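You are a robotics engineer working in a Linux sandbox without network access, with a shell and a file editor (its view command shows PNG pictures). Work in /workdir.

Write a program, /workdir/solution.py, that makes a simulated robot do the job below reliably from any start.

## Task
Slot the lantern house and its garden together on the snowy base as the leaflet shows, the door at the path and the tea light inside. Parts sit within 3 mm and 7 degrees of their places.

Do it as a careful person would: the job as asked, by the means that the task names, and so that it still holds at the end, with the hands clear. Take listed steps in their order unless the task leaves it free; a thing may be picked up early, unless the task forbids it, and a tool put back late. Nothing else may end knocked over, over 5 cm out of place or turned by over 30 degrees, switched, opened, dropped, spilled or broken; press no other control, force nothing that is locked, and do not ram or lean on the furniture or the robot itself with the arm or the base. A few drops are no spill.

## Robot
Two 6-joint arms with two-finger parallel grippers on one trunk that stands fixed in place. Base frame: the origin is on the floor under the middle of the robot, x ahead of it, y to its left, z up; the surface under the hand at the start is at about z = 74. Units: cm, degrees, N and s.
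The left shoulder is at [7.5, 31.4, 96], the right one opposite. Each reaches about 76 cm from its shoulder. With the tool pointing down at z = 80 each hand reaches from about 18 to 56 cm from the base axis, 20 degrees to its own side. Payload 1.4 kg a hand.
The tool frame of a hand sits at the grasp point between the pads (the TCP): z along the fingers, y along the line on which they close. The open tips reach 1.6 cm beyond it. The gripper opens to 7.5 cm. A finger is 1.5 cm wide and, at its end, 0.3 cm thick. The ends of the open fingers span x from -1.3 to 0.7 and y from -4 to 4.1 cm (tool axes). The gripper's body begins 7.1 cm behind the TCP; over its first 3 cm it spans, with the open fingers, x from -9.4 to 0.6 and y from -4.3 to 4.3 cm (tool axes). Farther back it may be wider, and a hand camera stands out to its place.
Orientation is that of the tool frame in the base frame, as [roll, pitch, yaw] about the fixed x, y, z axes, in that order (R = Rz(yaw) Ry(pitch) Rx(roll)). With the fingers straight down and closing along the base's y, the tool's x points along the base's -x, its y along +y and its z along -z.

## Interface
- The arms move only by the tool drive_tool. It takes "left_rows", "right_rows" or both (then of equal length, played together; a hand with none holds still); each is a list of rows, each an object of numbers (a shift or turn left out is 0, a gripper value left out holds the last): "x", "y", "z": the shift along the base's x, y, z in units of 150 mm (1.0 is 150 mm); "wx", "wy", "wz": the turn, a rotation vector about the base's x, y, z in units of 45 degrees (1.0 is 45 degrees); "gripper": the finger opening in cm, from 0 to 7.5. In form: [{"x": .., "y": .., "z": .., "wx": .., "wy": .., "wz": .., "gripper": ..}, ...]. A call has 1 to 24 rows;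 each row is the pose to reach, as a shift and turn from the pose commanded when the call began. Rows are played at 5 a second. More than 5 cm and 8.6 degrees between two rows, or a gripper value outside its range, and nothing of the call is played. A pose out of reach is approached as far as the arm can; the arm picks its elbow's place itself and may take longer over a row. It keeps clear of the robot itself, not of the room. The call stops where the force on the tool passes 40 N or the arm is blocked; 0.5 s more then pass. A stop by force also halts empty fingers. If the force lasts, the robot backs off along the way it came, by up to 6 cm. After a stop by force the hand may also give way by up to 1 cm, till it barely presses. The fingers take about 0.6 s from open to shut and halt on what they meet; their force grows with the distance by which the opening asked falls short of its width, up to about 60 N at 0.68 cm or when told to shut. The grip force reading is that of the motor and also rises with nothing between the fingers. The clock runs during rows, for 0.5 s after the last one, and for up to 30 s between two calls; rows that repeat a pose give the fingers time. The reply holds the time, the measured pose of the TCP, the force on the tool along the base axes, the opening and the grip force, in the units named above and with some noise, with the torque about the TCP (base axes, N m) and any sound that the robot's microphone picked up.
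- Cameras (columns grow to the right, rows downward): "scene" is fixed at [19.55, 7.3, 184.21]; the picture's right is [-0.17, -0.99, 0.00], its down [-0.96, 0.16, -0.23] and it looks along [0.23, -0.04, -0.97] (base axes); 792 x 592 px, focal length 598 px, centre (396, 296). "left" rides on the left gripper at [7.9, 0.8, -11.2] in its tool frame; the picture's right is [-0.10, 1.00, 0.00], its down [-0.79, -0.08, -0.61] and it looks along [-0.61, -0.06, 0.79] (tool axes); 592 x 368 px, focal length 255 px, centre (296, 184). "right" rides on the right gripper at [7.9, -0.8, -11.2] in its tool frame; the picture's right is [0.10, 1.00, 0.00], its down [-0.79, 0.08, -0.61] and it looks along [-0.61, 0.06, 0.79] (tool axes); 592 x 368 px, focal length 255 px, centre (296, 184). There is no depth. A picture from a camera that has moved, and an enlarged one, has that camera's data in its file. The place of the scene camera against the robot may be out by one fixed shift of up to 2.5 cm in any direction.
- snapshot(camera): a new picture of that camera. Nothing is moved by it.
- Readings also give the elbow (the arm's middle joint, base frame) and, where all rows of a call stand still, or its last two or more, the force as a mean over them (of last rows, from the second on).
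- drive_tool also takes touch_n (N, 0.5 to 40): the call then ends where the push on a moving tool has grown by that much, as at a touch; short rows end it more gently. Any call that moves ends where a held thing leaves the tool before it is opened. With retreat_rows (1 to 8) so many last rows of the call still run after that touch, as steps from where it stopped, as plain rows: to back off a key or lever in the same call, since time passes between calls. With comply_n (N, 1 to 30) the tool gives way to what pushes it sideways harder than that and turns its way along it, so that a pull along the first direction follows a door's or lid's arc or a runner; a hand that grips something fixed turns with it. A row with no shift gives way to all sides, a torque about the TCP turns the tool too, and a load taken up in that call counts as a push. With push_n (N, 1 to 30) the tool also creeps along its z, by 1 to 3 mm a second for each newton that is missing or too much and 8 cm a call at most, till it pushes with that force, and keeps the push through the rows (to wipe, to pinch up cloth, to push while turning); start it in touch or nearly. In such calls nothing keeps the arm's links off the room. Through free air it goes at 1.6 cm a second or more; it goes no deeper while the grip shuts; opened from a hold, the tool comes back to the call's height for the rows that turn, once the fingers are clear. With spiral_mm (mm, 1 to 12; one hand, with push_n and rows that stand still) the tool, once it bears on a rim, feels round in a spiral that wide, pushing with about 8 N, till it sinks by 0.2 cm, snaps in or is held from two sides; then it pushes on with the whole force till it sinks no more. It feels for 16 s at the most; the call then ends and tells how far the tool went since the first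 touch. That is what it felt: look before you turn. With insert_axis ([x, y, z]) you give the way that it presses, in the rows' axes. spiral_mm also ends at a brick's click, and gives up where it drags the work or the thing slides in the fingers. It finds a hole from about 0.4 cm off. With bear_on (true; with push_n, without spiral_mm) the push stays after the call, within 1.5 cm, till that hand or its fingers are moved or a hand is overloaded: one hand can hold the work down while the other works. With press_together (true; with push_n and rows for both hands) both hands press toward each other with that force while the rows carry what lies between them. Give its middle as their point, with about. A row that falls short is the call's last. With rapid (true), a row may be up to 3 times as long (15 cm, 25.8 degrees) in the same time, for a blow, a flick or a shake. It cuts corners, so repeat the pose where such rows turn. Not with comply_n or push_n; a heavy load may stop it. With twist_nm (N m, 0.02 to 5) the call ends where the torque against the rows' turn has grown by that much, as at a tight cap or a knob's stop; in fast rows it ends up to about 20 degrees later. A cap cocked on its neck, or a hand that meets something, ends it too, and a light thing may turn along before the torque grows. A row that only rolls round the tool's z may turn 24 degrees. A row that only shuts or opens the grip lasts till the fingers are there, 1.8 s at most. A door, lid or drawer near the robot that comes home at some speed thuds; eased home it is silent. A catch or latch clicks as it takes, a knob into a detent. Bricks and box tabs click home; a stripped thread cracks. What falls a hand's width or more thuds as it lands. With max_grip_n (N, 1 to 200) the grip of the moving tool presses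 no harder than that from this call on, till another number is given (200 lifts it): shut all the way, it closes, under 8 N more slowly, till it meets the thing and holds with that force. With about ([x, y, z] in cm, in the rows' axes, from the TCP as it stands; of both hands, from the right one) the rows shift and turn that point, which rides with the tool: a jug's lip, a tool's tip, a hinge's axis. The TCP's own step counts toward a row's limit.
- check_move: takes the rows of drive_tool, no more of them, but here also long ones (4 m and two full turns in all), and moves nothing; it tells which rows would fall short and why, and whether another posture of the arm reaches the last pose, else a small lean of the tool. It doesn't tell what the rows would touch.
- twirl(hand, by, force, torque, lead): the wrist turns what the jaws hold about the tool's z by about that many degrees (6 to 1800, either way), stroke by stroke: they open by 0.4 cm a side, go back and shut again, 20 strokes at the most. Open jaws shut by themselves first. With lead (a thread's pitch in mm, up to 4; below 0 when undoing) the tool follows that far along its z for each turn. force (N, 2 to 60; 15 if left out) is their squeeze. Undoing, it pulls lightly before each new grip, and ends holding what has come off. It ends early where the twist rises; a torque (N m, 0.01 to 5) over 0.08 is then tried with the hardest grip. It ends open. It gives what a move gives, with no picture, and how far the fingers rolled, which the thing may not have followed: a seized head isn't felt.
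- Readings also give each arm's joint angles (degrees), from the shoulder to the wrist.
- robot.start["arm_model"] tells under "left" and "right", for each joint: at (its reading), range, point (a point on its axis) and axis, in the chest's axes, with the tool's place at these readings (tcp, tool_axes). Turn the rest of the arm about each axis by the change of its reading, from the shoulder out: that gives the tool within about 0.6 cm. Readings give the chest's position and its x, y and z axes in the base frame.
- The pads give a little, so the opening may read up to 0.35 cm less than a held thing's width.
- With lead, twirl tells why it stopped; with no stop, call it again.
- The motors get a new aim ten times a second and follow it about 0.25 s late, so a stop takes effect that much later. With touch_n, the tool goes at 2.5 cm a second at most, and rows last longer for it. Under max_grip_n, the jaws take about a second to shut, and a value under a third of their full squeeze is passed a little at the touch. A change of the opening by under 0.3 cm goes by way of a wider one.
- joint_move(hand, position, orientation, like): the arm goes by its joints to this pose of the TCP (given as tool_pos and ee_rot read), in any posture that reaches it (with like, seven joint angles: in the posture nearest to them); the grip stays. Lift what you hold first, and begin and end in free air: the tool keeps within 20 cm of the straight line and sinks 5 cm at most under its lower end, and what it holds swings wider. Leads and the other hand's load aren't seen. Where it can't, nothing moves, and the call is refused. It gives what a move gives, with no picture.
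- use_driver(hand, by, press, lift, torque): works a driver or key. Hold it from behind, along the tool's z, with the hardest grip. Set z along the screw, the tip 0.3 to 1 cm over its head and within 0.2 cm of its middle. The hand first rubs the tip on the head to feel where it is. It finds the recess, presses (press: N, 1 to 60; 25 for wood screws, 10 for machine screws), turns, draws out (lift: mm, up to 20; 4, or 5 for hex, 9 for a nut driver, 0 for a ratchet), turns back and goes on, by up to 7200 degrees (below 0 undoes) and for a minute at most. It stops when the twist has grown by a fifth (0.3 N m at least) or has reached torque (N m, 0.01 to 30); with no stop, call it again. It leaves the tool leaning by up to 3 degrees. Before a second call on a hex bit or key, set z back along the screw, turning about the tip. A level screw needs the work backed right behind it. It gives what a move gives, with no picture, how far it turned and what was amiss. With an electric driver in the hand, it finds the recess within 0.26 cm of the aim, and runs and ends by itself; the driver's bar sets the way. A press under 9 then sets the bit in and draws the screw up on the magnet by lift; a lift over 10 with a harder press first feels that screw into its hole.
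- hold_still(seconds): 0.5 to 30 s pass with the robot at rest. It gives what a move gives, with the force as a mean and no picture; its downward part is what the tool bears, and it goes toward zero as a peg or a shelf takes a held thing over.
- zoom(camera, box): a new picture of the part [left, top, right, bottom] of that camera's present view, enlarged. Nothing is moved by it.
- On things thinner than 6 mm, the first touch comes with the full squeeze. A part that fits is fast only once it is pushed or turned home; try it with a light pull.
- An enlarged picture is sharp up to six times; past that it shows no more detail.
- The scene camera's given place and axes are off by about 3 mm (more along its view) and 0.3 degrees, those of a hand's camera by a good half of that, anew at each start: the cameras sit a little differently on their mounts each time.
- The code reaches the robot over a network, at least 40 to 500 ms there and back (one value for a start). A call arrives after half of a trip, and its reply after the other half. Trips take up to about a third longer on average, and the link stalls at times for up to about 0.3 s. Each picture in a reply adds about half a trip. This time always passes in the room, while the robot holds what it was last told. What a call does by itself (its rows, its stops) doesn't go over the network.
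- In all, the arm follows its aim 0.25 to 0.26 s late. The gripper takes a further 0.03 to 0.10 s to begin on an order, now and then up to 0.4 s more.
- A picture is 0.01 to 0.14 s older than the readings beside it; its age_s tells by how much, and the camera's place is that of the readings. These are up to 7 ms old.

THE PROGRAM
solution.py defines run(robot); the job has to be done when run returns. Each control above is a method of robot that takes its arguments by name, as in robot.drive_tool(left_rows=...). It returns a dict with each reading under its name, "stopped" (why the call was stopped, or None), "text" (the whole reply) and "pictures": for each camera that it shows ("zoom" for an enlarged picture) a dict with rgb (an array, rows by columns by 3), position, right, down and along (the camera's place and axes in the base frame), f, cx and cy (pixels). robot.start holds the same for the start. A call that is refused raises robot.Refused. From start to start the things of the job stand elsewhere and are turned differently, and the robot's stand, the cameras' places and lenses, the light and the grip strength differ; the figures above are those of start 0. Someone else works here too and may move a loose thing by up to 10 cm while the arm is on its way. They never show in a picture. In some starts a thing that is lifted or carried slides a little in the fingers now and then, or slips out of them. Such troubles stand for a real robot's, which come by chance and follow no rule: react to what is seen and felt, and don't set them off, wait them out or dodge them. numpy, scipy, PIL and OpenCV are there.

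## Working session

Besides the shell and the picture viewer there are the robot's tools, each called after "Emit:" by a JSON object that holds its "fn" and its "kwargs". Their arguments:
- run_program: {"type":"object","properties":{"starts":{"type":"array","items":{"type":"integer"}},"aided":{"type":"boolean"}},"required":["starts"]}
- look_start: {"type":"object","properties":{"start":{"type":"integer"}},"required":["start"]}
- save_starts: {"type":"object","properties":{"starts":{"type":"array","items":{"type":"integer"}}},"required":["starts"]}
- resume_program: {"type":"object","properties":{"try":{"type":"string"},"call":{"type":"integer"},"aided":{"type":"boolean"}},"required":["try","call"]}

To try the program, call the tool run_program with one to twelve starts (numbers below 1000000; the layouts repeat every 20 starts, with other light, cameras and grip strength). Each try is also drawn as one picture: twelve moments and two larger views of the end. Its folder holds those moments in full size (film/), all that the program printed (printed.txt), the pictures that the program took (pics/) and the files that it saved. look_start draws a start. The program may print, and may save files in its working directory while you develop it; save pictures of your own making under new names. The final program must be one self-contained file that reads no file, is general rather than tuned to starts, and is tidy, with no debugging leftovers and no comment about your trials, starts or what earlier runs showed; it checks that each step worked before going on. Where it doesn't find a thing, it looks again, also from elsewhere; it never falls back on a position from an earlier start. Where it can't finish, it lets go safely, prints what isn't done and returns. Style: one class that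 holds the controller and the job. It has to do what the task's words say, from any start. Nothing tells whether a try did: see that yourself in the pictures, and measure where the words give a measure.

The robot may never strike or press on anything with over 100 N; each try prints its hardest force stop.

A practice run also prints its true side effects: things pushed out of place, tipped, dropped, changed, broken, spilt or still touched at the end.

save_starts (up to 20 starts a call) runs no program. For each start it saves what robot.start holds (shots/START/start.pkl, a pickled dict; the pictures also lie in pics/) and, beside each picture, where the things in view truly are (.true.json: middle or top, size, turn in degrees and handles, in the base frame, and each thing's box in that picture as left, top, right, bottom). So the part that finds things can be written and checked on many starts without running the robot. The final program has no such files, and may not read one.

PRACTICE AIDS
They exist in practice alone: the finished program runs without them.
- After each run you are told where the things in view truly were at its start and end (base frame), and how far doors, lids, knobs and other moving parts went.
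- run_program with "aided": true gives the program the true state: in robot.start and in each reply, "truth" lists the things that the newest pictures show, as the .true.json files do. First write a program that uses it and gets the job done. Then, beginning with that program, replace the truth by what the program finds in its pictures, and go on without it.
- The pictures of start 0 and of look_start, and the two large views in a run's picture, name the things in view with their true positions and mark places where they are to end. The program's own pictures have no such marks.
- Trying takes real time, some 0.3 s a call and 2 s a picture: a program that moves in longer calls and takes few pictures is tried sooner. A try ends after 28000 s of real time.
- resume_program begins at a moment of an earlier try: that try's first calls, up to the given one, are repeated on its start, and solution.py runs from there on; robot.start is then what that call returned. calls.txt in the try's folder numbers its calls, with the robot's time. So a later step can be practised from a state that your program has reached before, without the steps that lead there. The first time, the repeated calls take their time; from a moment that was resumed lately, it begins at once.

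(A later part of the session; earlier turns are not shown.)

```bash
cd /workdir; cat src/d_job.py src/g_run.py
```

```text
# -------------------------------------------------------------------------------------- the job

GRASP = np.dtype([('pose', float, (4, 4)), ('width', float), ('opening', float), ('cost', float), ('low', bool)])
TILTS = (-10, 0, 10, 20, 30, 40, 47)
ALONG, ACROSS, ALL_ROUND = (0, 180), (90, -90), range(0, 360, 15)
UPRIGHT, FLAT = np.eye(4), turn('x', 90)
FOUND, FITS, MISFITS, SURE_LEAD = 0.67, 0.55, 0.3, 12
TIGHT, LEEWAY, DEGREES_PER_CM = 0.6, 0.42, 15.5


def grasps(spots, headings, tilts, width, slack, frame=UPRIGHT, low=False):
    """Tool poses in a part's axes, for spots of the fingertips in the frame, each with a cost.
    In a low grasp the fingertips go on down to what lies under them."""
    return [(frame @ hand_pose(x, y, z, heading, tilt) @ shift(z=-FINGERTIP), width, min(width + slack, 7.5), cost, low)
            for x, y, z, cost in spots for heading in headings for tilt in tilts]


def low_grasps(frame, headings, tilts, width, slack, cost=0.0):
    """With the fingertips' lowest corners just over the frame's origin."""
    return [grasp for heading in headings for tilt in tilts
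            for spot in [(0.38 * np.sign(tilt), 0, 0.16 + 0.6 * abs(np.sin(np.radians(tilt))), cost)]
            for grasp in grasps([spot], [0], [tilt], width, slack, frame @ turn('z', heading), True)]


def plate_grasps(z, *offsets):
    return grasps([(0, 0, z, 0)] + [(side * x, 0, z, 0.5 * x) for x in offsets for side in (1, -1)], ALONG, TILTS, PLY, 1.4)


def pointed_grasps():
    """The fingers must pass beside the other half, or else hold the tip alone."""
    beside = [grasps([(side * (0.98 + 1.6 * np.tan(np.radians(tilt))), 0, 5.0, 0)], [heading], [tilt], PLY, 1.4)
              for side, heading in zip((1, -1), ALONG) for tilt in (0, 10)]
    tip = [grasps([(0, 0, 7.0 + 0.25 * np.sin(np.radians(tilt)), 1)], ALONG, [tilt], PLY, 1.4) for tilt in TILTS[1:]]
    return sum(beside + tip, [])


def snowman_grasps():
    """By its faces, by the edges of its head, or by those of its hat with the fingertips above the brim."""
    hat = [grasps([(0, 0, 5.6 + 0.6 * abs(np.sin(np.radians(tilt))), 6)], ACROSS, [tilt], 1.2, 1.4) for tilt in TILTS]
    return sum(hat, plate_grasps(4.3) + grasps([(0, 0, 3.8, 3)], ACROSS, TILTS, 2.1, 1.4))


def rim_grasps(frame, points, angles):
    """By the faces of a plate that lies in the frame's x and z and has these points, from several sides."""
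    rows = []
    for side, offset in product(frame @ turn('y', np.array(angles)), (-0.3, 0, 0.3)):
        x, _, z = apply(inv(side), points).T
        across = x.min() + (0.5 + offset) * np.ptp(x)
        rows += grasps([(across, 0, z[abs(x - across) < 0.6].max() - 1.6, 1 + abs(offset))], ALONG, [0], PLY, 1.4, side)
    return rows


def edge_grasps(*spans, slack=1.2):
    """By the edges of a plate that lies. A span is its middle (x, z), its angle from upright, its width and a cost."""
    return [grasp for x, z, angle, width, cost in spans for side in ((1, -1) if x else (1,))
            for frame in [inv(FLAT) @ planar(side * x, -z, -PLY / 2, side * angle)]
            for grasp in low_grasps(frame, ALONG, (-20, 0, 20, 38, 55), width, slack, cost)]


def light_grasps(tilts):
    """The fingertips stay above the ring."""
    return [grasp for tilt in tilts for sin in [np.sin(np.radians(tilt))]
            for grasp in grasps([(0, 0, 0.7 + 0.45 * abs(sin), 0)], [0], [tilt], 3.6, 2.2, shift(0.4 * sin))]


def chimney_grasps(tilts, sink=0.0):
    return [grasp for headings, width, cost in ((ALONG, 2.6, 0), (ACROSS, 2.2, 0.5)) for heading in headings for tilt in tilts
            for x in [sink * np.sign(tilt)]
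            for grasp in grasps([(x, 0, 2.3, cost), (x, 0, 3.35, cost + 1)], [0], [tilt], width, 1.8, turn('z', heading))]


def turned(rows, yaws):
    return [(turn('z', yaw) @ pose, *rest) for yaw in yaws for pose, *rest in rows]


def part(name, model, colours, usual, rescues, rests, rock=3.0, turns=range(0, 360, 30), twin=None):
    """A thing to be fitted, with its usual grasps and more for when it has fallen. It lies in one of the rests,
    turned any way and rocked by about so many degrees. Turned by its twin angle it looks nearly the same;
    its lead tells how sure its turn is."""
    item = thing(name, model)
    more = usual + [(pose, width, opening, cost + 2, low) for pose, width, opening, cost, low in rescues]
    tight = [(pose, width, width + TIGHT, cost + 4, low) for pose, width, opening, cost, low in more if opening > width + TIGHT]
    item.grasps, item.all_grasps = np.rec.array(usual, GRASP), np.rec.array(more + tight, GRASP)
    item.colours, item.rests, item.rock, item.turns, item.twin, item.lead = colours, rests, rock, turns, twin, 0.0
    item.known = item.seen = item.flat = name in RACKS
    item.placings = 0
    item.rack = item.pose = planar(*RACKS[name][:2], 0, RACKS[name][2]) if item.flat else np.eye(4)
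    return item


def in_rack(item):
    return item.flat and not item.parent and tilt_of(item.pose) < 20 and norm((item.pose - item.rack)[:3, 3]) < 2


def unsure(item):
    return item.twin and not item.parent and item.lead < SURE_LEAD


def missing(item):
    return item.share < MISFITS and item.amount > 30


def doubles(item, other):
    """Whether two things of one colour would be in the same place."""
    parallel = abs(world(item)[:3, 1] @ world(other)[:3, 1]) > 0.9
    return parallel and item.colours == other.colours and norm(middle(item) - middle(other)) < 2


def seat_misses(item, seats, pose):
    """How far the pose is from each of the seats, with angles counted as distances.
    A plate that is home in its slot stands upright by itself, so its foot tells more than its lean."""
    if item.flat:
        misses = to_vector(inv(seats) @ pose) * [1, 1, 1, 0.35, 1, 0.6]
        misses[:, 2] = np.maximum(misses[:, 2], -misses[:, 2] / 3)
        offset, angle = norm(misses[:, :3], axis=1), norm(misses[:, 3:], axis=1)
    else:
        offset = norm(apply(seats, [item.shape.centre])[:, 0] - apply(pose, [item.shape.centre]), axis=1)
        angle = apart(seats, pose)[1] if len(item.turns) > 1 else tilt_of(pose)
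    return np.maximum(offset, angle / DEGREES_PER_CM)


def lose(item):
    """Gives up what is known of the item's place, but for a hint where to look."""
    item.pose, item.parent, item.known, item.lead = world(item), None, False, 0.0


def shun(item, grasp, price=3):
    """Makes a grasp, and those like it, dearer."""
    for rows in (item.grasps, item.all_grasps):
        distance, angle = apart(grasp.pose, rows.pose)
        rows.cost += price * np.exp(-(distance / 1.5) ** 2 - (angle / 25) ** 2)


def make_plates():
    """A gable that lies is too wide for the jaws, so one fingertip goes into a slot of it."""
    wall = [RED], plate_grasps(4.6, 1.5), edge_grasps(
        (0, 3.3, 0, 6.6, 0), (1.6, 3.3, 0, 6.6, 0.3), (3.1, 3.8, 0, 5.6, 0.6), (4.3, 3.8, 0, 5.6, 1), (0, 0.22, 90, 4.8, 2))
    kinds = {'door wall': (wall_shape(True), *wall), 'window wall': (wall_shape(False), *wall),
             'gable': (gable_shape(), [BEIGE], plate_grasps(7.0), edge_grasps((0.855, 1.5, 90, 6.62, 0), slack=0.42)),
             'tabbed half': (tabbed_tree_shape(), [GREEN], plate_grasps(5.7),
                             edge_grasps((0, 1.15, 90, 4.8, 0), (0, 3.4, 90, 3.8, 0.5), (0, 5.6, 90, 2.8, 1), (0, 0.22, 90, 2.4, 2))),
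             'pointed half': (pointed_tree_shape(), [GREEN], pointed_grasps(),
                              edge_grasps((0, 0.15, 90, 4.8, 0.5), (0, 2.4, 90, 3.8, 0), (0, 4.6, 90, 2.8, 1))),
             'snowman': (snowman_shape(), [WHITE, RED, BLACK], snowman_grasps(),
                         edge_grasps((0, 2.05, 90, 3.0, 0), (0, 3.2, 0, 6.4, 1), (0, 4.15, 90, 2.1, 1))),
             'fence': (fence_shape(), [TAN], plate_grasps(2.2, 1.2) + grasps([(0, 0, 2.2, 3)], ACROSS, TILTS, 6.68, 1.4),
                       edge_grasps((0, 2.2, 90, 6.68, 0), (1.8, 1.95, 0, 3.9, 0.5), (0, 0.22, 90, 4.4, 2)))}
    return [part(name, model, colours, usual, edges + rim_grasps(UPRIGHT, model.skin, ALL_ROUND[::2]), [FLAT, UPRIGHT], 6)
            for name in RACKS for key, (model, colours, usual, edges) in kinds.items() if name.endswith(key)]


def make_parts():
    crest = [(-0.3, 0, 5.4, 0), (-1.7, 0, 5.4, 0.5), (-3.2, 0, 5.4, 1.5), (3.7, 0, 5.4, 3)]
    crest = (grasps(crest, ALONG, TILTS, PLY, 1.8) + grasps([(-1.6, 0, 5.6, 3)], ACROSS, TILTS, 5.1, 1.6)
             + grasps([(3.73, 0, 5.6, 4)], ACROSS, TILTS, 1.34, 1.4))
    eave = shift(0, 3.65, 1.15) @ turn('x', 45)
    slopes = turned(rim_grasps(eave, apply(eave, np.mgrid[-4.7:4.8:0.47, :1, -1.45:1.5:0.58].reshape(3, -1).T), range(90, 271, 30)), ALONG)
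    slants = chimney_grasps((-105, -90, -75, -60, -50, -44, 52, 62, 75, 90, 105, 120, 128, 135), 0.5)
    sides = [turn('x', 88.5), turn('y', 88.5)]
    ends = turned([grasp for side, headings in zip(sides, (ALONG, ACROSS))
                   for grasp in low_grasps(inv(resting(chimney_shape(), side)), headings, TILTS[1::2] + (47,), 3.85, 1.8, 4)], ALONG)
    return make_plates() + [
        part('base', base_shape(), [WHITE], low_grasps(shift(y=RING_Y), ALL_ROUND, TILTS[1:], 4.3, 2.0), [], [UPRIGHT], 0, twin=180),
        part('roof', roof_shape(), [BROWN], crest, slopes, [UPRIGHT], 4, twin=180),
        part('chimney', chimney_shape(), [RED], chimney_grasps(TILTS) + slants,
             chimney_grasps((-140, 140, 180)) + chimney_grasps((-40, 40, 47, 52), -0.5) + ends, [UPRIGHT] + sides, twin=90),
        part('tea light', light_shape(), [WHITE], turned(light_grasps((-35, -20, *TILTS, 60, 72)), ALL_ROUND),
             turned(light_grasps((-120, -60, 100, 135, 170)), ALL_ROUND), [UPRIGHT], 10, [0])]


def step(name, seat, turns, entry, supports=(), on='base', press=0.3, snug=LEEWAY, leeway=LEEWAY):
    """A part's seat, the turns that leave it the same, and the height over it at which the joint begins.
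    The hand aims that much past the seat to press it home. The part is in its place if it is seen within
    the snug distance when it is let go, and within the leeway later on."""
    seats = (seat[..., None, :, :] @ turn('z', np.array(turns))).reshape(-1, 4, 4)
    return Record(name=name, seats=seats, entry=entry, supports=supports, on=on, press=press, snug=snug, leeway=leeway)


def slot(name):
    return shift(*SLOTS[name][:2], -1)


WALLS, GABLES = ('door wall', 'window wall'), ('first gable', 'second gable')
ROOF_SEAT = shift(0, RING_Y, 9.2 - ROOF_INSIDE)
STEPS = [step('tea light', shift(y=RING_Y), ALL_ROUND, 0.5),
         step('door wall', slot('door wall'), ALONG, 1.0),
         step('window wall', slot('window wall'), ALONG, 1.0),
         step('first gable', shift(-3.6, RING_Y), ACROSS, 5.6, WALLS),
         step('second gable', shift(3.6, RING_Y), ACROSS, 5.6, WALLS),
         step('roof', ROOF_SEAT, [0], 1.5, GABLES, press=-0.1, snug=0.16, leeway=0.3),
         step('chimney', shift(CHIMNEY_X, 0, ROOF_RIDGE - 1.03), ALONG, 1.85, on='roof', press=0.1),
         step('first tabbed half', slot('left'), ALONG, 1.0),
         step('second tabbed half', slot('right'), ALONG, 1.0),
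         step('first pointed half', raised(slot('left'), 1), ACROSS, 6.8, ['first tabbed half']),
         step('second pointed half', raised(slot('right'), 1), ACROSS, 6.8, ['second tabbed half']),
         step('snowman', slot('snowman'), [0], 1.0),
         step('fence', slot('fence'), ALONG, 1.0)]
STEP_OF = {each.name: each for each in STEPS}


def run(robot):
    builder = Builder(robot)
    try:
        builder.build()
    except (InterruptedError, robot.Refused) as trouble:
        print(f'Stopping: {trouble}')
    builder.finish()
    undone = [each.name for each in builder.undone()]
    print('Not in place: ' + ', '.join(undone) if undone else 'The lantern house and its garden are built.')
```

```bash
cd /workdir; sed -n 1,300p src/e_control.py
```

```text
# ------------------------------------------------------------------------------- the controller

# What is unknown of each arm: its joints' zeros, their passing play, and the pose of its shoulder.
JOINT_ZEROS, JOINT_PLAY = [1.5, 1.0, 1.5, 3.5, 2.0, 2.0], [0.12, 0.12, 0.18, 0.25, 0.25, 0.15]
SHOULDER_POSE, STAND_POSE, JITTER = [1.2, 0.4, 0.6, 0.4, 0.9, 0.1], [20, 20, 10], np.repeat([0.03, 0.08], 3)
# Hand poses in the robot's frame, for the left side: x, y, z, heading, tilt.
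PARK, AGAINST_WALL = (23, 47, 100, 0, 5), (30, 47, 102, 0, 30)
OUTLOOKS = [(26, 22, 100, -25, 0), (42, 20, 100, -10, 10), (30, 20, 99, -70, 0), (36, 12, 98, 45, 10)]
WATCH_POSTS = np.array([(x, y, 98) for x in (22, 30, 38, 46) for y in (2, 14, 26, 38, 50)])
LEAFLET_PLACE = shift(22.5, 0, TABLE_Z)
MEETING_PLACE = (26, -8, 89), (40, 8, 97)
GRIP_FORCE, FULL_FORCE, TOUCH = 35, 200, 7
LET_GO, WIDE, LIFT, BERTH, HANDS_APART = 1.1, 2.2, 2.0, 2.8, 18
NO_WAY, PATIENCE, FAR_OFF = 1e3, 18, (3.0, 12)
FUMBLES = [(0, 0), (0, 0), (0, 0.12), (0, -0.12), (0.12, 0), (-0.12, 0)]


def cheapest(costs, count):
    """The indices of up to so many of the least costs that are possible at all."""
    return np.argsort(costs)[:min((costs < NO_WAY).sum(), count)]


def cheaper(way, other):
    return other if other.cost < way.cost else way


def lowest(bodies):
    """The height of the lowest point of the bodies, each a shape with a series of poses."""
    return np.min([apply(poses, model.corners)[..., 2].min(1) for model, poses in bodies], 0)


class Builder:
    """Holds the robot, what is known of the things around it, and the job."""

    def __init__(self, robot):
        self.robot, self.reply = robot, robot.start
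        self.errors = np.r_[-ARM_REACH, np.zeros(38)]
        self.doubt = np.diag(np.square(STAND_POSE + 2 * (JOINT_ZEROS + JOINT_PLAY + SHOULDER_POSE)))
        self.board, self.trunk = thing('board', board_shape()), thing('trunk', trunk_shape())
        self.leaflet = thing('leaflet', leaflet_shape(), LEAFLET_PLACE)
        self.parts = {item.name: item for item in make_parts()}
        self.base, self.base_placed, self.glances, self.spacing = self.parts['base'], False, [], HANDS_APART
        self.arms = [self.make_arm(hand, 3 + 18 * i) for i, hand in enumerate(SIDE)]
        self.frames = {**self.parts, 'board': self.board}
        self.update_arms()

    def make_arm(self, hand, first):
        tool = thing(hand + ' hand', hand_shape())
        mount = inv(self.reading(hand)) @ camera_pose(self.reply['pictures'][hand])
        return Record(hand=hand, first=first, tool=tool, mount=mount, camera=thing('camera', None, mount, tool),
                      fingers=[thing('finger', finger_shape(side), parent=tool) for side in (1, -1)],
                      command=self.reading(hand), read=self.reading(hand), skew=np.eye(4), gap=0.0, parked=False,
                      load=None, width=0.0, origin=None, close_ups=[])

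    # ---- where the hands truly are

    def reading(self, hand):
        pose = shift(*self.reply[hand + '_tool_pos'])
        pose[:3, :3] = Rotation.from_euler('xyz', self.reply[hand + '_ee_rot'], degrees=True).as_matrix()
        return pose

    @staticmethod
    def arm_errors(arm, errors):
        """The true place of the arm's foot, and what is to be added to its joint readings."""
        own = errors[..., arm.first:arm.first + 18]
        shoulder = shift(SHOULDER_X, SIDE[arm.hand] * SHOULDER_Y, SHOULDER_Z)
        stand = planar(errors[..., 0], errors[..., 1], -BOARD_OVER_FLOOR, errors[..., 2])
        return stand @ shoulder @ from_vector(own[..., 12:]) @ inv(shoulder), own[..., :6] + own[..., 6:12]

    def true_pose(self, arm, joints, errors=None):
        foot, offsets = self.arm_errors(arm, self.errors if errors is None else errors)
        return foot @ forward(arm.hand, joints + offsets)

    def joints_for(self, arm, poses, least_elbow=LEAST_ELBOW):
        foot, offsets = self.arm_errors(arm, self.errors)
        return inverse(arm.hand, inv(foot) @ poses, least_elbow + offsets[2]) - offsets

    def within_limits(self, arm, poses, least_elbow=LEAST_ELBOW):
        return self.joints_for(arm, poses, least_elbow).clip(JOINT_LOW + 1, JOINT_HIGH - 1)

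    def aim(self, arm):
        return self.true_pose(arm, inverse(arm.hand, arm.command))

    def update_arms(self):
        self.trunk.pose = planar(*self.errors[:2], -BOARD_OVER_FLOOR, self.errors[2])
        for arm in self.arms:
            arm.gap = self.reply[arm.hand + '_finger_gap']
            arm.tool.pose = self.true_pose(arm, inverse(arm.hand, arm.read))
            for finger, side in zip(arm.fingers, (1, -1)):
                finger.pose = shift(y=side * arm.gap / 2)

    def sensitivity(self, arm):
        """The predicted pose of the hand and its derivative by the errors."""
        steps = np.vstack([np.zeros(39), np.eye(39) * 0.01])
        poses = self.true_pose(arm, inverse(arm.hand, arm.read), self.errors + steps)
        return poses[0], to_vector(inv(poses[0]) @ poses[1:]).T / 0.01

    def hand_doubt(self, arm):
        slope = self.sensitivity(arm)[1]
        return slope @ self.doubt @ slope.T + np.diag(JITTER ** 2)

    def learn(self, arm, covariance):
        """Corrects the arm's errors by the pose in which the hand has just been seen (a Kalman step)."""
        before = self.errors
        for _ in range(4):
            (predicted, slope), expected = self.sensitivity(arm), self.hand_doubt(arm)
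            miss = to_vector(inv(predicted) @ arm.tool.pose) + slope @ (self.errors - before)
            gain = self.doubt @ slope.T @ np.linalg.inv(expected)
            self.errors = before + gain @ miss
        self.doubt = self.doubt - gain @ (expected - covariance) @ gain.T

    def forget_play(self, arm, distance):
        play, keep = np.arange(arm.first + 6, arm.first + 12), np.ones(39)
        keep[play] = np.exp(-0.1 - distance / 12)
        self.errors, self.doubt = self.errors * keep, self.doubt * np.outer(keep, keep)
        self.doubt[play, play] += (1 - keep[play] ** 2) * np.square(JOINT_PLAY)

    # ---- moving

    def call(self, arm, rows, **options):
        """Plays the rows. Returns why they were cut short, or an empty text."""
        self.reply = self.robot.drive_tool(**{arm.hand + '_rows': rows}, **options)
        for each in self.arms:
            each.read = self.reading(each.hand) @ each.skew
        self.update_arms()
        self.spacing += 2 * ('meet the other arm' in self.reply['text'])
        return self.reply['stopped'] or ('out of reach' if 'out of reach' in self.reply['text'] else '')

    def command_after(self, arm, goal, stopped):
        """The pose from which the next call's rows will count."""
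        reached = self.reading(arm.hand)
        if "row's line" in stopped:
            line = between(arm.command, goal, np.linspace(0, 1, 400))
            return line[apart(line, reached)[0].argmin()]
        return reached if stopped else goal

    def play(self, arm, joints, **options):
        """Drives through these joint angles, at least one row each. Returns why it stopped, if it did."""
        start = inverse(arm.hand, arm.command)
        way = rows_through(arm.hand, np.vstack([start, joints]).clip(JOINT_LOW, JOINT_HIGH))
        commands = forward(arm.hand, way[1:] if joint_margin(start) > 0 else way)
        self.forget_play(arm, apart(arm.command, commands[-1])[0])
        arm.parked, arm.close_ups = False, []
        for chunk in np.array_split(commands, (len(commands) + 23) // 24):
            steps = np.c_[(chunk - arm.command)[:, :3, 3] / 15, to_vector(chunk @ inv(arm.command))[:, 3:] / 45]
            stopped = self.call(arm, [dict(zip(('x', 'y', 'z', 'wx', 'wy', 'wz'), row)) for row in steps.tolist()], **options)
            arm.command = self.command_after(arm, chunk[-1], stopped)
            if arm.load and (arm.gap < 0.08 or 'left the tool' in stopped):
                item, arm.load = arm.load, None
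                lose(item)
                raise InterruptedError(f'the {item.name} slipped out of the fingers')
            if stopped:
                break
        return stopped

    def move(self, arm, goal, step=1.0, **options):
        """Goes straight to a true pose, by that many cm a row."""
        start = self.aim(arm)
        return self.play(arm, self.within_limits(arm, between(start, goal, row_shares(start, goal, step, 3 * step))), **options)

    def swing(self, arm, joints):
        """Goes in the joints to these angles; it starts and ends gently, as the links would swing on."""
        for _ in range(2):
            even = rows_through(arm.hand, [inverse(arm.hand, arm.command), joints])
            rows = np.arange(len(even) + 2)
            way = np.cumsum(np.minimum(np.minimum(rows + 1, rows[::-1] + 0.5), 3))
            stopped = self.play(arm, interp1d(np.linspace(0, 1, len(even)), even, axis=0)(way / way[-1]))
            if stopped != 'out of reach':
                break
        if stopped and apart(arm.read, forward(arm.hand, joints))[0] > 2.5:
            raise InterruptedError(f'the {arm.hand} arm was stopped on its way')

    def set_fingers(self, arm, opening, force=GRIP_FORCE):
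        """A hand that lets go under strain doesn't spring back: the robot counts from where it stays."""
        self.call(arm, [{'gripper': float(min(opening, 7.5))}], max_grip_n=force)
        if opening and beyond(arm.command, self.reading(arm.hand), 0.6, 1.3):
            arm.command = self.reading(arm.hand)

    def other(self, arm):
        return self.arms[arm is self.arms[0]]

    def laden_first(self):
        return sorted(self.arms, key=lambda arm: not arm.load)

    def holder(self, item):
        return next((arm for arm in self.arms if arm.load is item), None)

    def found(self):
        return [item for item in self.parts.values() if present(item)]

    def landmarks(self):
        return self.found() + [self.board]

    def things(self):
        hands = [piece for arm in self.arms for piece in [arm.tool] + arm.fingers]
        return hands + self.landmarks() + [self.leaflet, self.trunk]

    def obstacles(self, arm):
        return [item for item in self.things() if not rides_on(item, arm.tool)]

    @staticmethod
    def room(bodies, others):
        """The least gap between the bodies and the others or the table."""
        gaps = [clearance(model, poses, other.shape, world(other)) for model, poses in bodies for other in others]
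        return np.min(gaps + [lowest(bodies) - TABLE_Z], 0)

    @staticmethod
    def hand_bodies(arm, poses, gap):
        return [(arm.tool.shape, poses)] + [(finger.shape, poses @ shift(y=side * gap / 2))
                                            for finger, side in zip(arm.fingers, (1, -1))]

    def moving_bodies(self, arm, poses):
        load = [(arm.load.shape, poses @ arm.load.pose)] if arm.load else []
        return self.hand_bodies(arm, poses, arm.gap) + load

    def travel(self, arm, goal, alone=True):
        """Takes the hand over everything in the way to a true pose, or as near to it as the arm reaches."""
        if alone:
            self.park(self.other(arm))
        joints = np.array([inverse(arm.hand, arm.command), self.within_limits(arm, goal)])
        ends = self.true_pose(arm, joints)
        heights, elbows = lowest(self.moving_bodies(arm, ends)), np.minimum(joints[:, 2], EASY_ELBOW)
        near = norm(ends[0, :2, 3] - ends[1, :2, 3]) < 7 and apart(*ends)[1] < 20
        best = (-np.inf, None)
        for ahead, level in product((0, 9), (0, 10.5, 14.5, 18, 22)[0 if near else 1:]):
            over = self.within_limits(arm, raised(ends, np.maximum(level - heights, 0)), elbows)
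            bypass = self.within_limits(arm, shift(ahead) @ self.true_pose(arm, over.mean(0)), EASY_ELBOW)
            corners = np.array([joints[0], over[0], bypass if ahead else over[0], over[1], joints[1]])
            poses = self.true_pose(arm, np.vstack([np.linspace(a, b, count) for a, b, count
                                                   in zip(corners, corners[1:], (8, 20 if ahead else 1, 30, 8))]))
            gaps = self.room(self.moving_bodies(arm, poses), self.obstacles(arm))
            need = np.min([gap + 0.15 * apart(end, poses)[0] for gap, end in zip(gaps[[0, -1]], ends)], 0)
            if (gaps - np.minimum(need, 1.8)).min() > -1.5:
                best = max(best, ((gaps - np.minimum(need, BERTH)).min(), corners), key=lambda trial: trial[0])
            if best[0] > -0.3:
                break
        if best[1] is None:
            raise InterruptedError(f'the {arm.hand} hand has no free way')
        for before, corner in zip(best[1], best[1][1:]):
            if abs(corner - before).max() > 0.3:
                self.swing(arm, corner)

    @staticmethod
    def own_side(arm, place):
        """Joint angles for a place of the left hand, or for its mirror image."""
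        x, y, z, heading, tilt = place
        return inverse(arm.hand, hand_pose(x, SIDE[arm.hand] * y, z, SIDE[arm.hand] * heading, tilt))

    def park(self, arm):
        if not arm.parked:
            self.travel(arm, self.true_pose(arm, self.own_side(arm, PARK)), alone=False)
            arm.parked = True

    # ---- looking

    def close_up(self, arm, view, points):
        box = zoom_box(view, points)
        return make_view(self.robot.zoom(camera=arm.hand, box=box)['pictures']['zoom'], arm.camera)

    def picture(self, arm):
        picture = self.robot.snapshot(camera=arm.hand)['pictures'][arm.hand]
        arm.read = camera_pose(picture) @ inv(arm.mount)
        arm.skew = inv(self.reading(arm.hand)) @ arm.read
        self.update_arms()
        return make_view(picture, arm.camera)

    def fit_camera(self, arm):
        """Finds how the camera sits on the hand, from the outline of the fingers."""
        self.set_fingers(arm, 7.5)
        wide = self.picture(arm)
        views = [wide, self.close_up(arm, wide, apply(arm.tool.pose, [(0, -5, 1.6), (0, 5, 1.6)]))]
        things, free = [arm.tool] + arm.fingers, freedom(arm.camera, [0.25] * 3 + [0.2] * 3)
        search(wide, things, arm.fingers, free, 1000)
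        refine(views, things, arm.fingers, [free], (8, 4, 3))

    def loose_things(self):
        return [item for item in self.found() if not item.parent and not in_rack(item)]

    def freedom_of(self, item, factor=1):
        """The ways in which the fingers, a slot or the ground leave the item free."""
        holder = self.holder(item)
        if holder:
            by_edges = item.flat and holder.width > PLY
            spread = [0.1, 0.1, 0.1, 1.5, 1.5, 1.5] if by_edges else [0.1, 0, 0.1, 0.15, 1.5, 0.15]
            return freedom(item, factor * np.array(spread), holder.tool.pose @ shift(z=1.2))
        if item is self.base:
            return upright_freedom(item, 0.2 * factor, 0, 0, 0.7 * factor)
        if item.flat and item.parent or in_rack(item):
            return freedom(item, factor * np.array([0.06, 0, 0.12 if item.parent else 0, 1.0, 0.8, 0.5]))
        return upright_freedom(item, 0.2 * factor, 0 if item.parent else 0.1 * factor, 1.5 * factor, 2.0 * factor)

    def agreement(self, arm):
        """The share of the edges that agreed in the last fit, and their amount."""
        agreed, amount = np.sum([(item.share * item.amount, item.amount)
                                 for item in self.landmarks() if item is not arm.load], 0)
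        return max(agreed / amount, self.board.share - 0.08) if agreed > 25 else 0, amount

    def register(self, arm, view, loose):
        """Fits the hand and the loose things to a wide view. Returns the hand's freedom, or None if nothing fits.
```

```bash
cd /workdir; sed -n 301,560p src/e_control.py
```

```text
        Where there is nothing to see, an arm that is well known goes by its readings."""
        things, wanted, doubt = self.things(), self.landmarks(), self.hand_doubt(arm)
        hand, vagueness = freedom(arm.tool, doubt), np.sqrt(np.trace(doubt[3:, 3:]))
        freedoms = [hand] + [self.freedom_of(item) for item in loose]
        if vagueness > 3:
            fit_board(view, hand)
        start, fits = poses_of(freedoms), []
        for attempt in range(6 if vagueness > 3 else 4):
            if attempt or vagueness > 0.8:
                spread = np.linalg.inv(np.linalg.inv(doubt * 4 ** attempt) + np.diag(np.repeat([1.5, 2.5], 3) ** -2))
                search(view, things, wanted, freedom(arm.tool, spread), 3000)
            hand.covariance = refine([view], things, wanted, freedoms, (8, 4))[:6, :6]
            share, amount = self.agreement(arm)
            if share > 0.72 or amount < 40 and vagueness < 1.5 and not attempt:
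                return hand
            fits.append((share - 0.04 * min(attempt, 2), poses_of(freedoms)))
            restore(start)
        share, poses = max(fits, key=lambda fit: fit[0])
        if share < (0.6 if vagueness > 1.5 else 0.5):
            self.update_arms()
            return None
        restore(poses)
        hand.covariance = refine([view], things, wanted, freedoms, (4,))[:6, :6]
        return hand

    def look(self, arm, loose, points=None):
        """Takes a picture, and a close-up of the points, and fits the hand's pose and the loose things' to them.
        What the other hand holds is fitted to that hand's last close-up as well.
        Returns the wide view, or None if it shows too little that is known."""
        view, other = self.picture(arm), self.other(arm)
        hand = self.register(arm, view, [item for item in loose if points is None or not item.parent])
        if hand is None:
            return None
        if points is not None:
            things, wanted = self.things(), self.landmarks()
            arm.close_ups, view.enlarged = [self.close_up(arm, view, points)], np.array(zoom_box(view, points))
            views = [each for each in other.close_ups if among(other.load, loose) and not edge_on(each, other.load)]
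            views += [view] + arm.close_ups
            hand.covariance = refine(views, things, wanted, [hand] + [self.freedom_of(item) for item in loose])[:6, :6]
            for item in loose:
                if item.share < 0.65 and item.amount > 20:
                    self.look_harder(views, item)
            view.enlarged = None
        self.learn(arm, hand.covariance)
        return view

    def look_harder(self, views, item):
        """Tries whether the item fits better a little way off."""
        best = (evidence(item) + 0.15 * item.amount, item.pose, item.share, item.amount)
        start = item.pose
        for factor in (3, 7):
            item.pose = start
            search(views[-1], self.things(), [item], self.freedom_of(item, factor), 1000)
            refine(views, self.things(), [item], [self.freedom_of(item, 2)])
            if item.share > (MISFITS if self.holder(item) else FITS):
                best = max(best, (evidence(item), item.pose, item.share, item.amount), key=lambda fit: fit[0])
        _, item.pose, item.share, item.amount = best

    def check(self, arm, loose, points):
        """A close look that must find the first of the loose things where it was, and the seated ones in their places."""
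        before = [(middle(item), item.pose) for item in loose]
        if self.look(arm, loose, points) is None:
            raise InterruptedError(f'the {arm.hand} camera did not find its bearings')
        for item, (place, pose) in zip(loose, before):
            if self.holder(item) and beyond(pose, item.pose, *FAR_OFF):
                raise InterruptedError(f'the {item.name} has shifted in the fingers')
            gone = item is loose[0] and not self.holder(item) and (missing(item) or norm(middle(item) - place) > 1.5)
            if gone or self.seated(item) and not self.review(item):
                lose(item)
                raise InterruptedError(f'the {item.name} is not where it was')

    def has_stayed(self, arm, item):
        """Whether a glance shows nothing against the item's being where it was."""
        view = self.picture(arm)
        refine([view], self.things(), self.landmarks(), [freedom(arm.tool, self.hand_doubt(arm))], (8, 4))
        self.update_arms()
        return item.share > FITS or item.amount < 30

    def vantage(self, arm, item, pose):
        """The hand pose from which the camera best sees the face of the item at this pose."""
        points, busy = apply(pose, item.shape.skin[::4]), self.other(arm)
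        spots = apply(self.trunk.pose, WATCH_POSTS * (1, SIDE[arm.hand], 1))
        wrist = apply(inv(self.trunk.pose) @ busy.tool.pose, [(0, 0, 0), (-4, 0, -20), (8, 0, -12)])
        aside = SIDE[arm.hand] * (apply(inv(self.trunk.pose), spots)[:, None, 1] - wrist[:, 1])
        spots = spots[aside.min(1) > min(self.spacing, aside.min(1).max() - 1)]
        ways = points.mean(0) - spots
        headings = np.degrees(np.arctan2(ways[:, 1], ways[:, 0]))[:, None] + np.repeat([-30, -15, 0, 15, 30], 5)
        posts = hand_pose(*spots.T[..., None], headings, np.tile([0, 10, 20, 32, 45], 5))
        seen = apply(inv(posts @ arm.camera.pose), points.mean(0)[None])[..., 0, :]
        off_centre = norm((seen[..., :2] / seen[..., 2:] - (0, -0.38)) / (0.8, 0.25), axis=-1)
        costs = self.reach_cost(arm, posts, 0) / 20 + off_centre ** 4 / 20
        screens, best = [each for each in self.obstacles(arm) if each is not item], []
        for post, cost in zip(posts[np.arange(len(posts)), costs.argmin(1)], costs.min(1)):
            view = Record(camera=thing('camera', pose=post @ arm.camera.pose), f=1.0, centre=np.zeros(2), screens=[])
            way = points.mean(0) - view.camera.pose[:3, 3]
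            free = cast(view, screens, project(view, points))[0] > apply(inv(view.camera.pose), points)[:, 2] - 0.3
            facing = min(abs(way @ pose[:3, 1]) / norm(way), 0.6) if item.flat or item.twin == 180 else 0.6
            best.append((free.mean() * facing - norm(way) / 300 - cost, post))
        return max(best, key=lambda trial: trial[0])[1]

    def watch(self, arm, item, pose):
        """Brings this hand to where it sees the item at this pose."""
        self.travel(arm, self.vantage(arm, item, pose), alone=False)
        self.clear_view(arm)

    def clear_view(self, arm):
        if not arm.load and arm.gap < 7:
            self.set_fingers(arm, 7.5)

    def on_table(self, points):
        before_leaflet = apply(inv(self.leaflet.pose), points)
        return inside(points, TABLE) & ((before_leaflet[:, 0] < 0.5) | (abs(before_leaflet[:, 1]) > 21))

    def over_base(self, points):
        return (abs(apply(inv(world(self.base)), points)[..., :2]) < self.base.shape.high[:2]).all(-1) & self.base.known

    def floor(self, points):
        """How low a thing can be at these places, in a slot as well."""
        return np.where(self.over_base(points), BASE_HEIGHT - 0.8, ground(points))

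    def on_sight_line(self, view, item, spot, rest):
        """The item in a rest and in all its turns, on the base or the ground, where the camera sees it at the spot."""
        pixel, lain = project(view, spot[None]), resting(item.shape, rest)
        height = apply(lain, [item.shape.centre])[0, 2]
        floor = BASE_HEIGHT if self.over_base(on_level(view, pixel, BASE_HEIGHT + height))[0] else ground(spot)
        return list(planar(*on_level(view, pixel, floor + height)[0, :2], floor, np.array(item.turns)) @ lain)

    def find_again(self, arm, view, item):
        """Tries whether a lost thing is in its seat, in its rack or where it was.
        The longer it is found nowhere else, the less it takes to believe that."""
        last, glances = item.pose, len(self.glances)
        seats = [(each.seats[0], self.frames[each.on]) for each in STEPS if each.name == item.name]
        for item.pose, item.parent in seats + [(item.rack, None)] * item.flat + [(last, None)]:
            item.known, ease = True, min(glances, 6) if item.parent and item.placings else 1
            if present(item) and inside(project(view, [middle(item)])[0], np.outer((0, 1), view.size), 15):
                if self.look(arm, [item], corners_of(item)) and item.share > FOUND - 0.02 * ease and item.amount > 47 - 2 * ease:
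                    return
        item.pose, item.parent, item.known = last, None, False

    def detect(self, arm, item):
        """Searches the newest glance for a thing whose place is not known: first as it would rest on level ground,
        and then, with the help of the glances before, as it may lean anywhere."""
        view, others, last = self.glances[-1], self.landmarks(), item.pose
        spots, areas = sightings(view, others, item)
        nearness = 1 / (1 + item.seen * (norm(spots - middle(item), axis=1) / 12) ** 2)
        spots = spots[np.argsort(-areas * nearness)]
        for spot in spots[self.on_table(spots)][:3]:
            views = [view]
            if item is not self.base:
                views.append(frozen(self.close_up(arm, view, spot + 0.8 * max(item.shape.size) * AROUND), view.screens))
            clues = [colour_clue(each, others, item.shape, spot) for each in self.glances[-3:-1] + views[-1:]]
            poses = [pose for rest in item.rests for pose in self.on_sight_line(view, item, spot, rest)]
            sureness = recognise(views, clues[-1:], others, item, poses, 0.2, item.rock)
            if sureness < 0.9 and item is not self.base and (item.seen or len(self.glances) > 4):
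                place, poses = middle(item), likely_poses(clues, item, spot, self.floor) + [item.pose]
                second = recognise(self.glances[-3:-1] + views, clues, others, item, poses, 0.3, 5)
                sureness = max(sureness, second) if norm(middle(item) - place) < 1 else second
            if sureness > 0.77 - 0.01 * len(self.glances) and not any(doubles(item, other) for other in self.found()):
                item.known = item.seen = True
                return
        item.pose = last

    def level_base(self):
        self.base.pose = planar(*self.base.pose[:2, 3], BASE_HEIGHT, yaw_of(self.base.pose))

    def seated(self, item):
        return item is not self.base and item.parent is self.frames[STEP_OF[item.name].on]

    def locked(self, item):
        """Whether the part is shut in, or held in its place by later ones."""
        carries = any(item.name in each.supports and self.seated(self.parts[each.name]) for each in STEPS)
        return self.seated(item) and (carries or item.name == 'tea light')

    def review(self, item, tolerance=None):
        """Judges whether the part was last seen in its place; if so, it rides on what carries it from now on.
        A view that shows little of the base tells less about that."""
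        step = STEP_OF[item.name]
        on = self.frames[step.on]
        pose = inv(world(on)) @ world(item)
        misses = seat_misses(item, step.seats, pose)
        fits = misses.min() < (tolerance or step.leeway) + 0.13 * (self.base.amount < 20)
        item.pose, item.parent = (step.seats[misses.argmin()] if item.flat else pose, on) if fits else (world(item), None)
        return fits

    def take_stock(self, arm, view):
        """Gives up things that are no longer where they were, and searches the view for those that aren't known."""
        for item in self.parts.values():
            may_be_hidden = item.flat and self.seated(item) and not all(other.known for other in self.parts.values())
            doubtful = item.share < MISFITS and item.amount > 12 and not (may_be_hidden or self.locked(item))
            if present(item) and doubtful and not self.holder(item):
                if self.look(arm, [item], corners_of(item)) and (missing(item) or self.seated(item) and not self.review(item)):
                    lose(item)
        for item in self.parts.values():
            if not item.known:
                if item.seen:
                    self.find_again(arm, view, item)
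                if not item.known:
                    self.detect(arm, item)
                if item.known and item is self.base:
                    self.base_placed = False
                elif item.known and self.base.known:
                    self.review(item)
            if item.known and unsure(item) and item.amount > 12:
                compare_twin(self.close_up(arm, view, corners_of(item)), self.things(), item)
            self.level_base()

    def find_leaflet(self, view):
        search(view, self.things(), [self.leaflet], freedom(self.leaflet, [1.5, 4, 0, 0, 0, 7]), 2000)
        refine([view], self.things(), [self.leaflet], [freedom(self.leaflet, [1, 1, 0, 0, 0, 2])])
        if evidence(self.leaflet) < 8 or abs(self.leaflet.pose[0, 3] - LEAFLET_PLACE[0, 3]) > 5:
            self.leaflet.pose = LEAFLET_PLACE

    def outlooks(self):
        """Arms with poses to look from: toward where things were lost, and then over the whole table."""
        for item in self.parts.values():
            side = np.sign((inv(self.trunk.pose) @ world(item))[1, 3])
            for arm in sorted(self.arms, key=lambda each: -side * SIDE[each.hand]):
                if item.seen and not item.known:
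                    self.park(self.other(arm))
                    fallen = lying(item, middle(item), RANDOM.uniform(0, 360), RANDOM.choice(item.rests))
                    stood = item.flat and tilt_of(item.pose) < 20 and item.pose[2, 3] < BASE_HEIGHT + 2
                    yield arm, self.vantage(arm, item, item.pose if stood else fallen)
        for place in OUTLOOKS:
            for arm in self.laden_first():
                aside = RANDOM.uniform(-1, 1, 5) * (3, 5, 1, 12, 4) * self.base_placed
                yield arm, self.true_pose(arm, self.own_side(arm, place + aside))

    def survey(self, least=2):
        """Looks over the table from at least so many places, and on till every part has been found."""
        self.glances = []
        for count, (arm, pose) in enumerate(self.outlooks(), 1):
            self.travel(arm, pose)
            self.clear_view(arm)
            view = self.look(arm, self.loose_things())
            if view is None:
                self.doubt[:3, :3] += np.diag([2.0, 2.0, 3.0]) ** 2
                continue
            if self.leaflet.pose is LEAFLET_PLACE:
                self.find_leaflet(view)
            self.glances.append(frozen(view, [each for each in self.things() if not among(each, self.landmarks())]))
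            self.take_stock(arm, view)
            if count >= least and all(item.known and not unsure(item) for item in self.parts.values()):
                return

    def get_ready(self):
        """Spreads the arms, and finds how the cameras sit."""
        for arm in self.arms:
            self.swing(arm, np.r_[self.own_side(arm, PARK)[0], inverse(arm.hand, arm.command)[1:]])
        for arm in self.arms:
            self.swing(arm, self.own_side(arm, AGAINST_WALL))
            self.fit_camera(arm)
```

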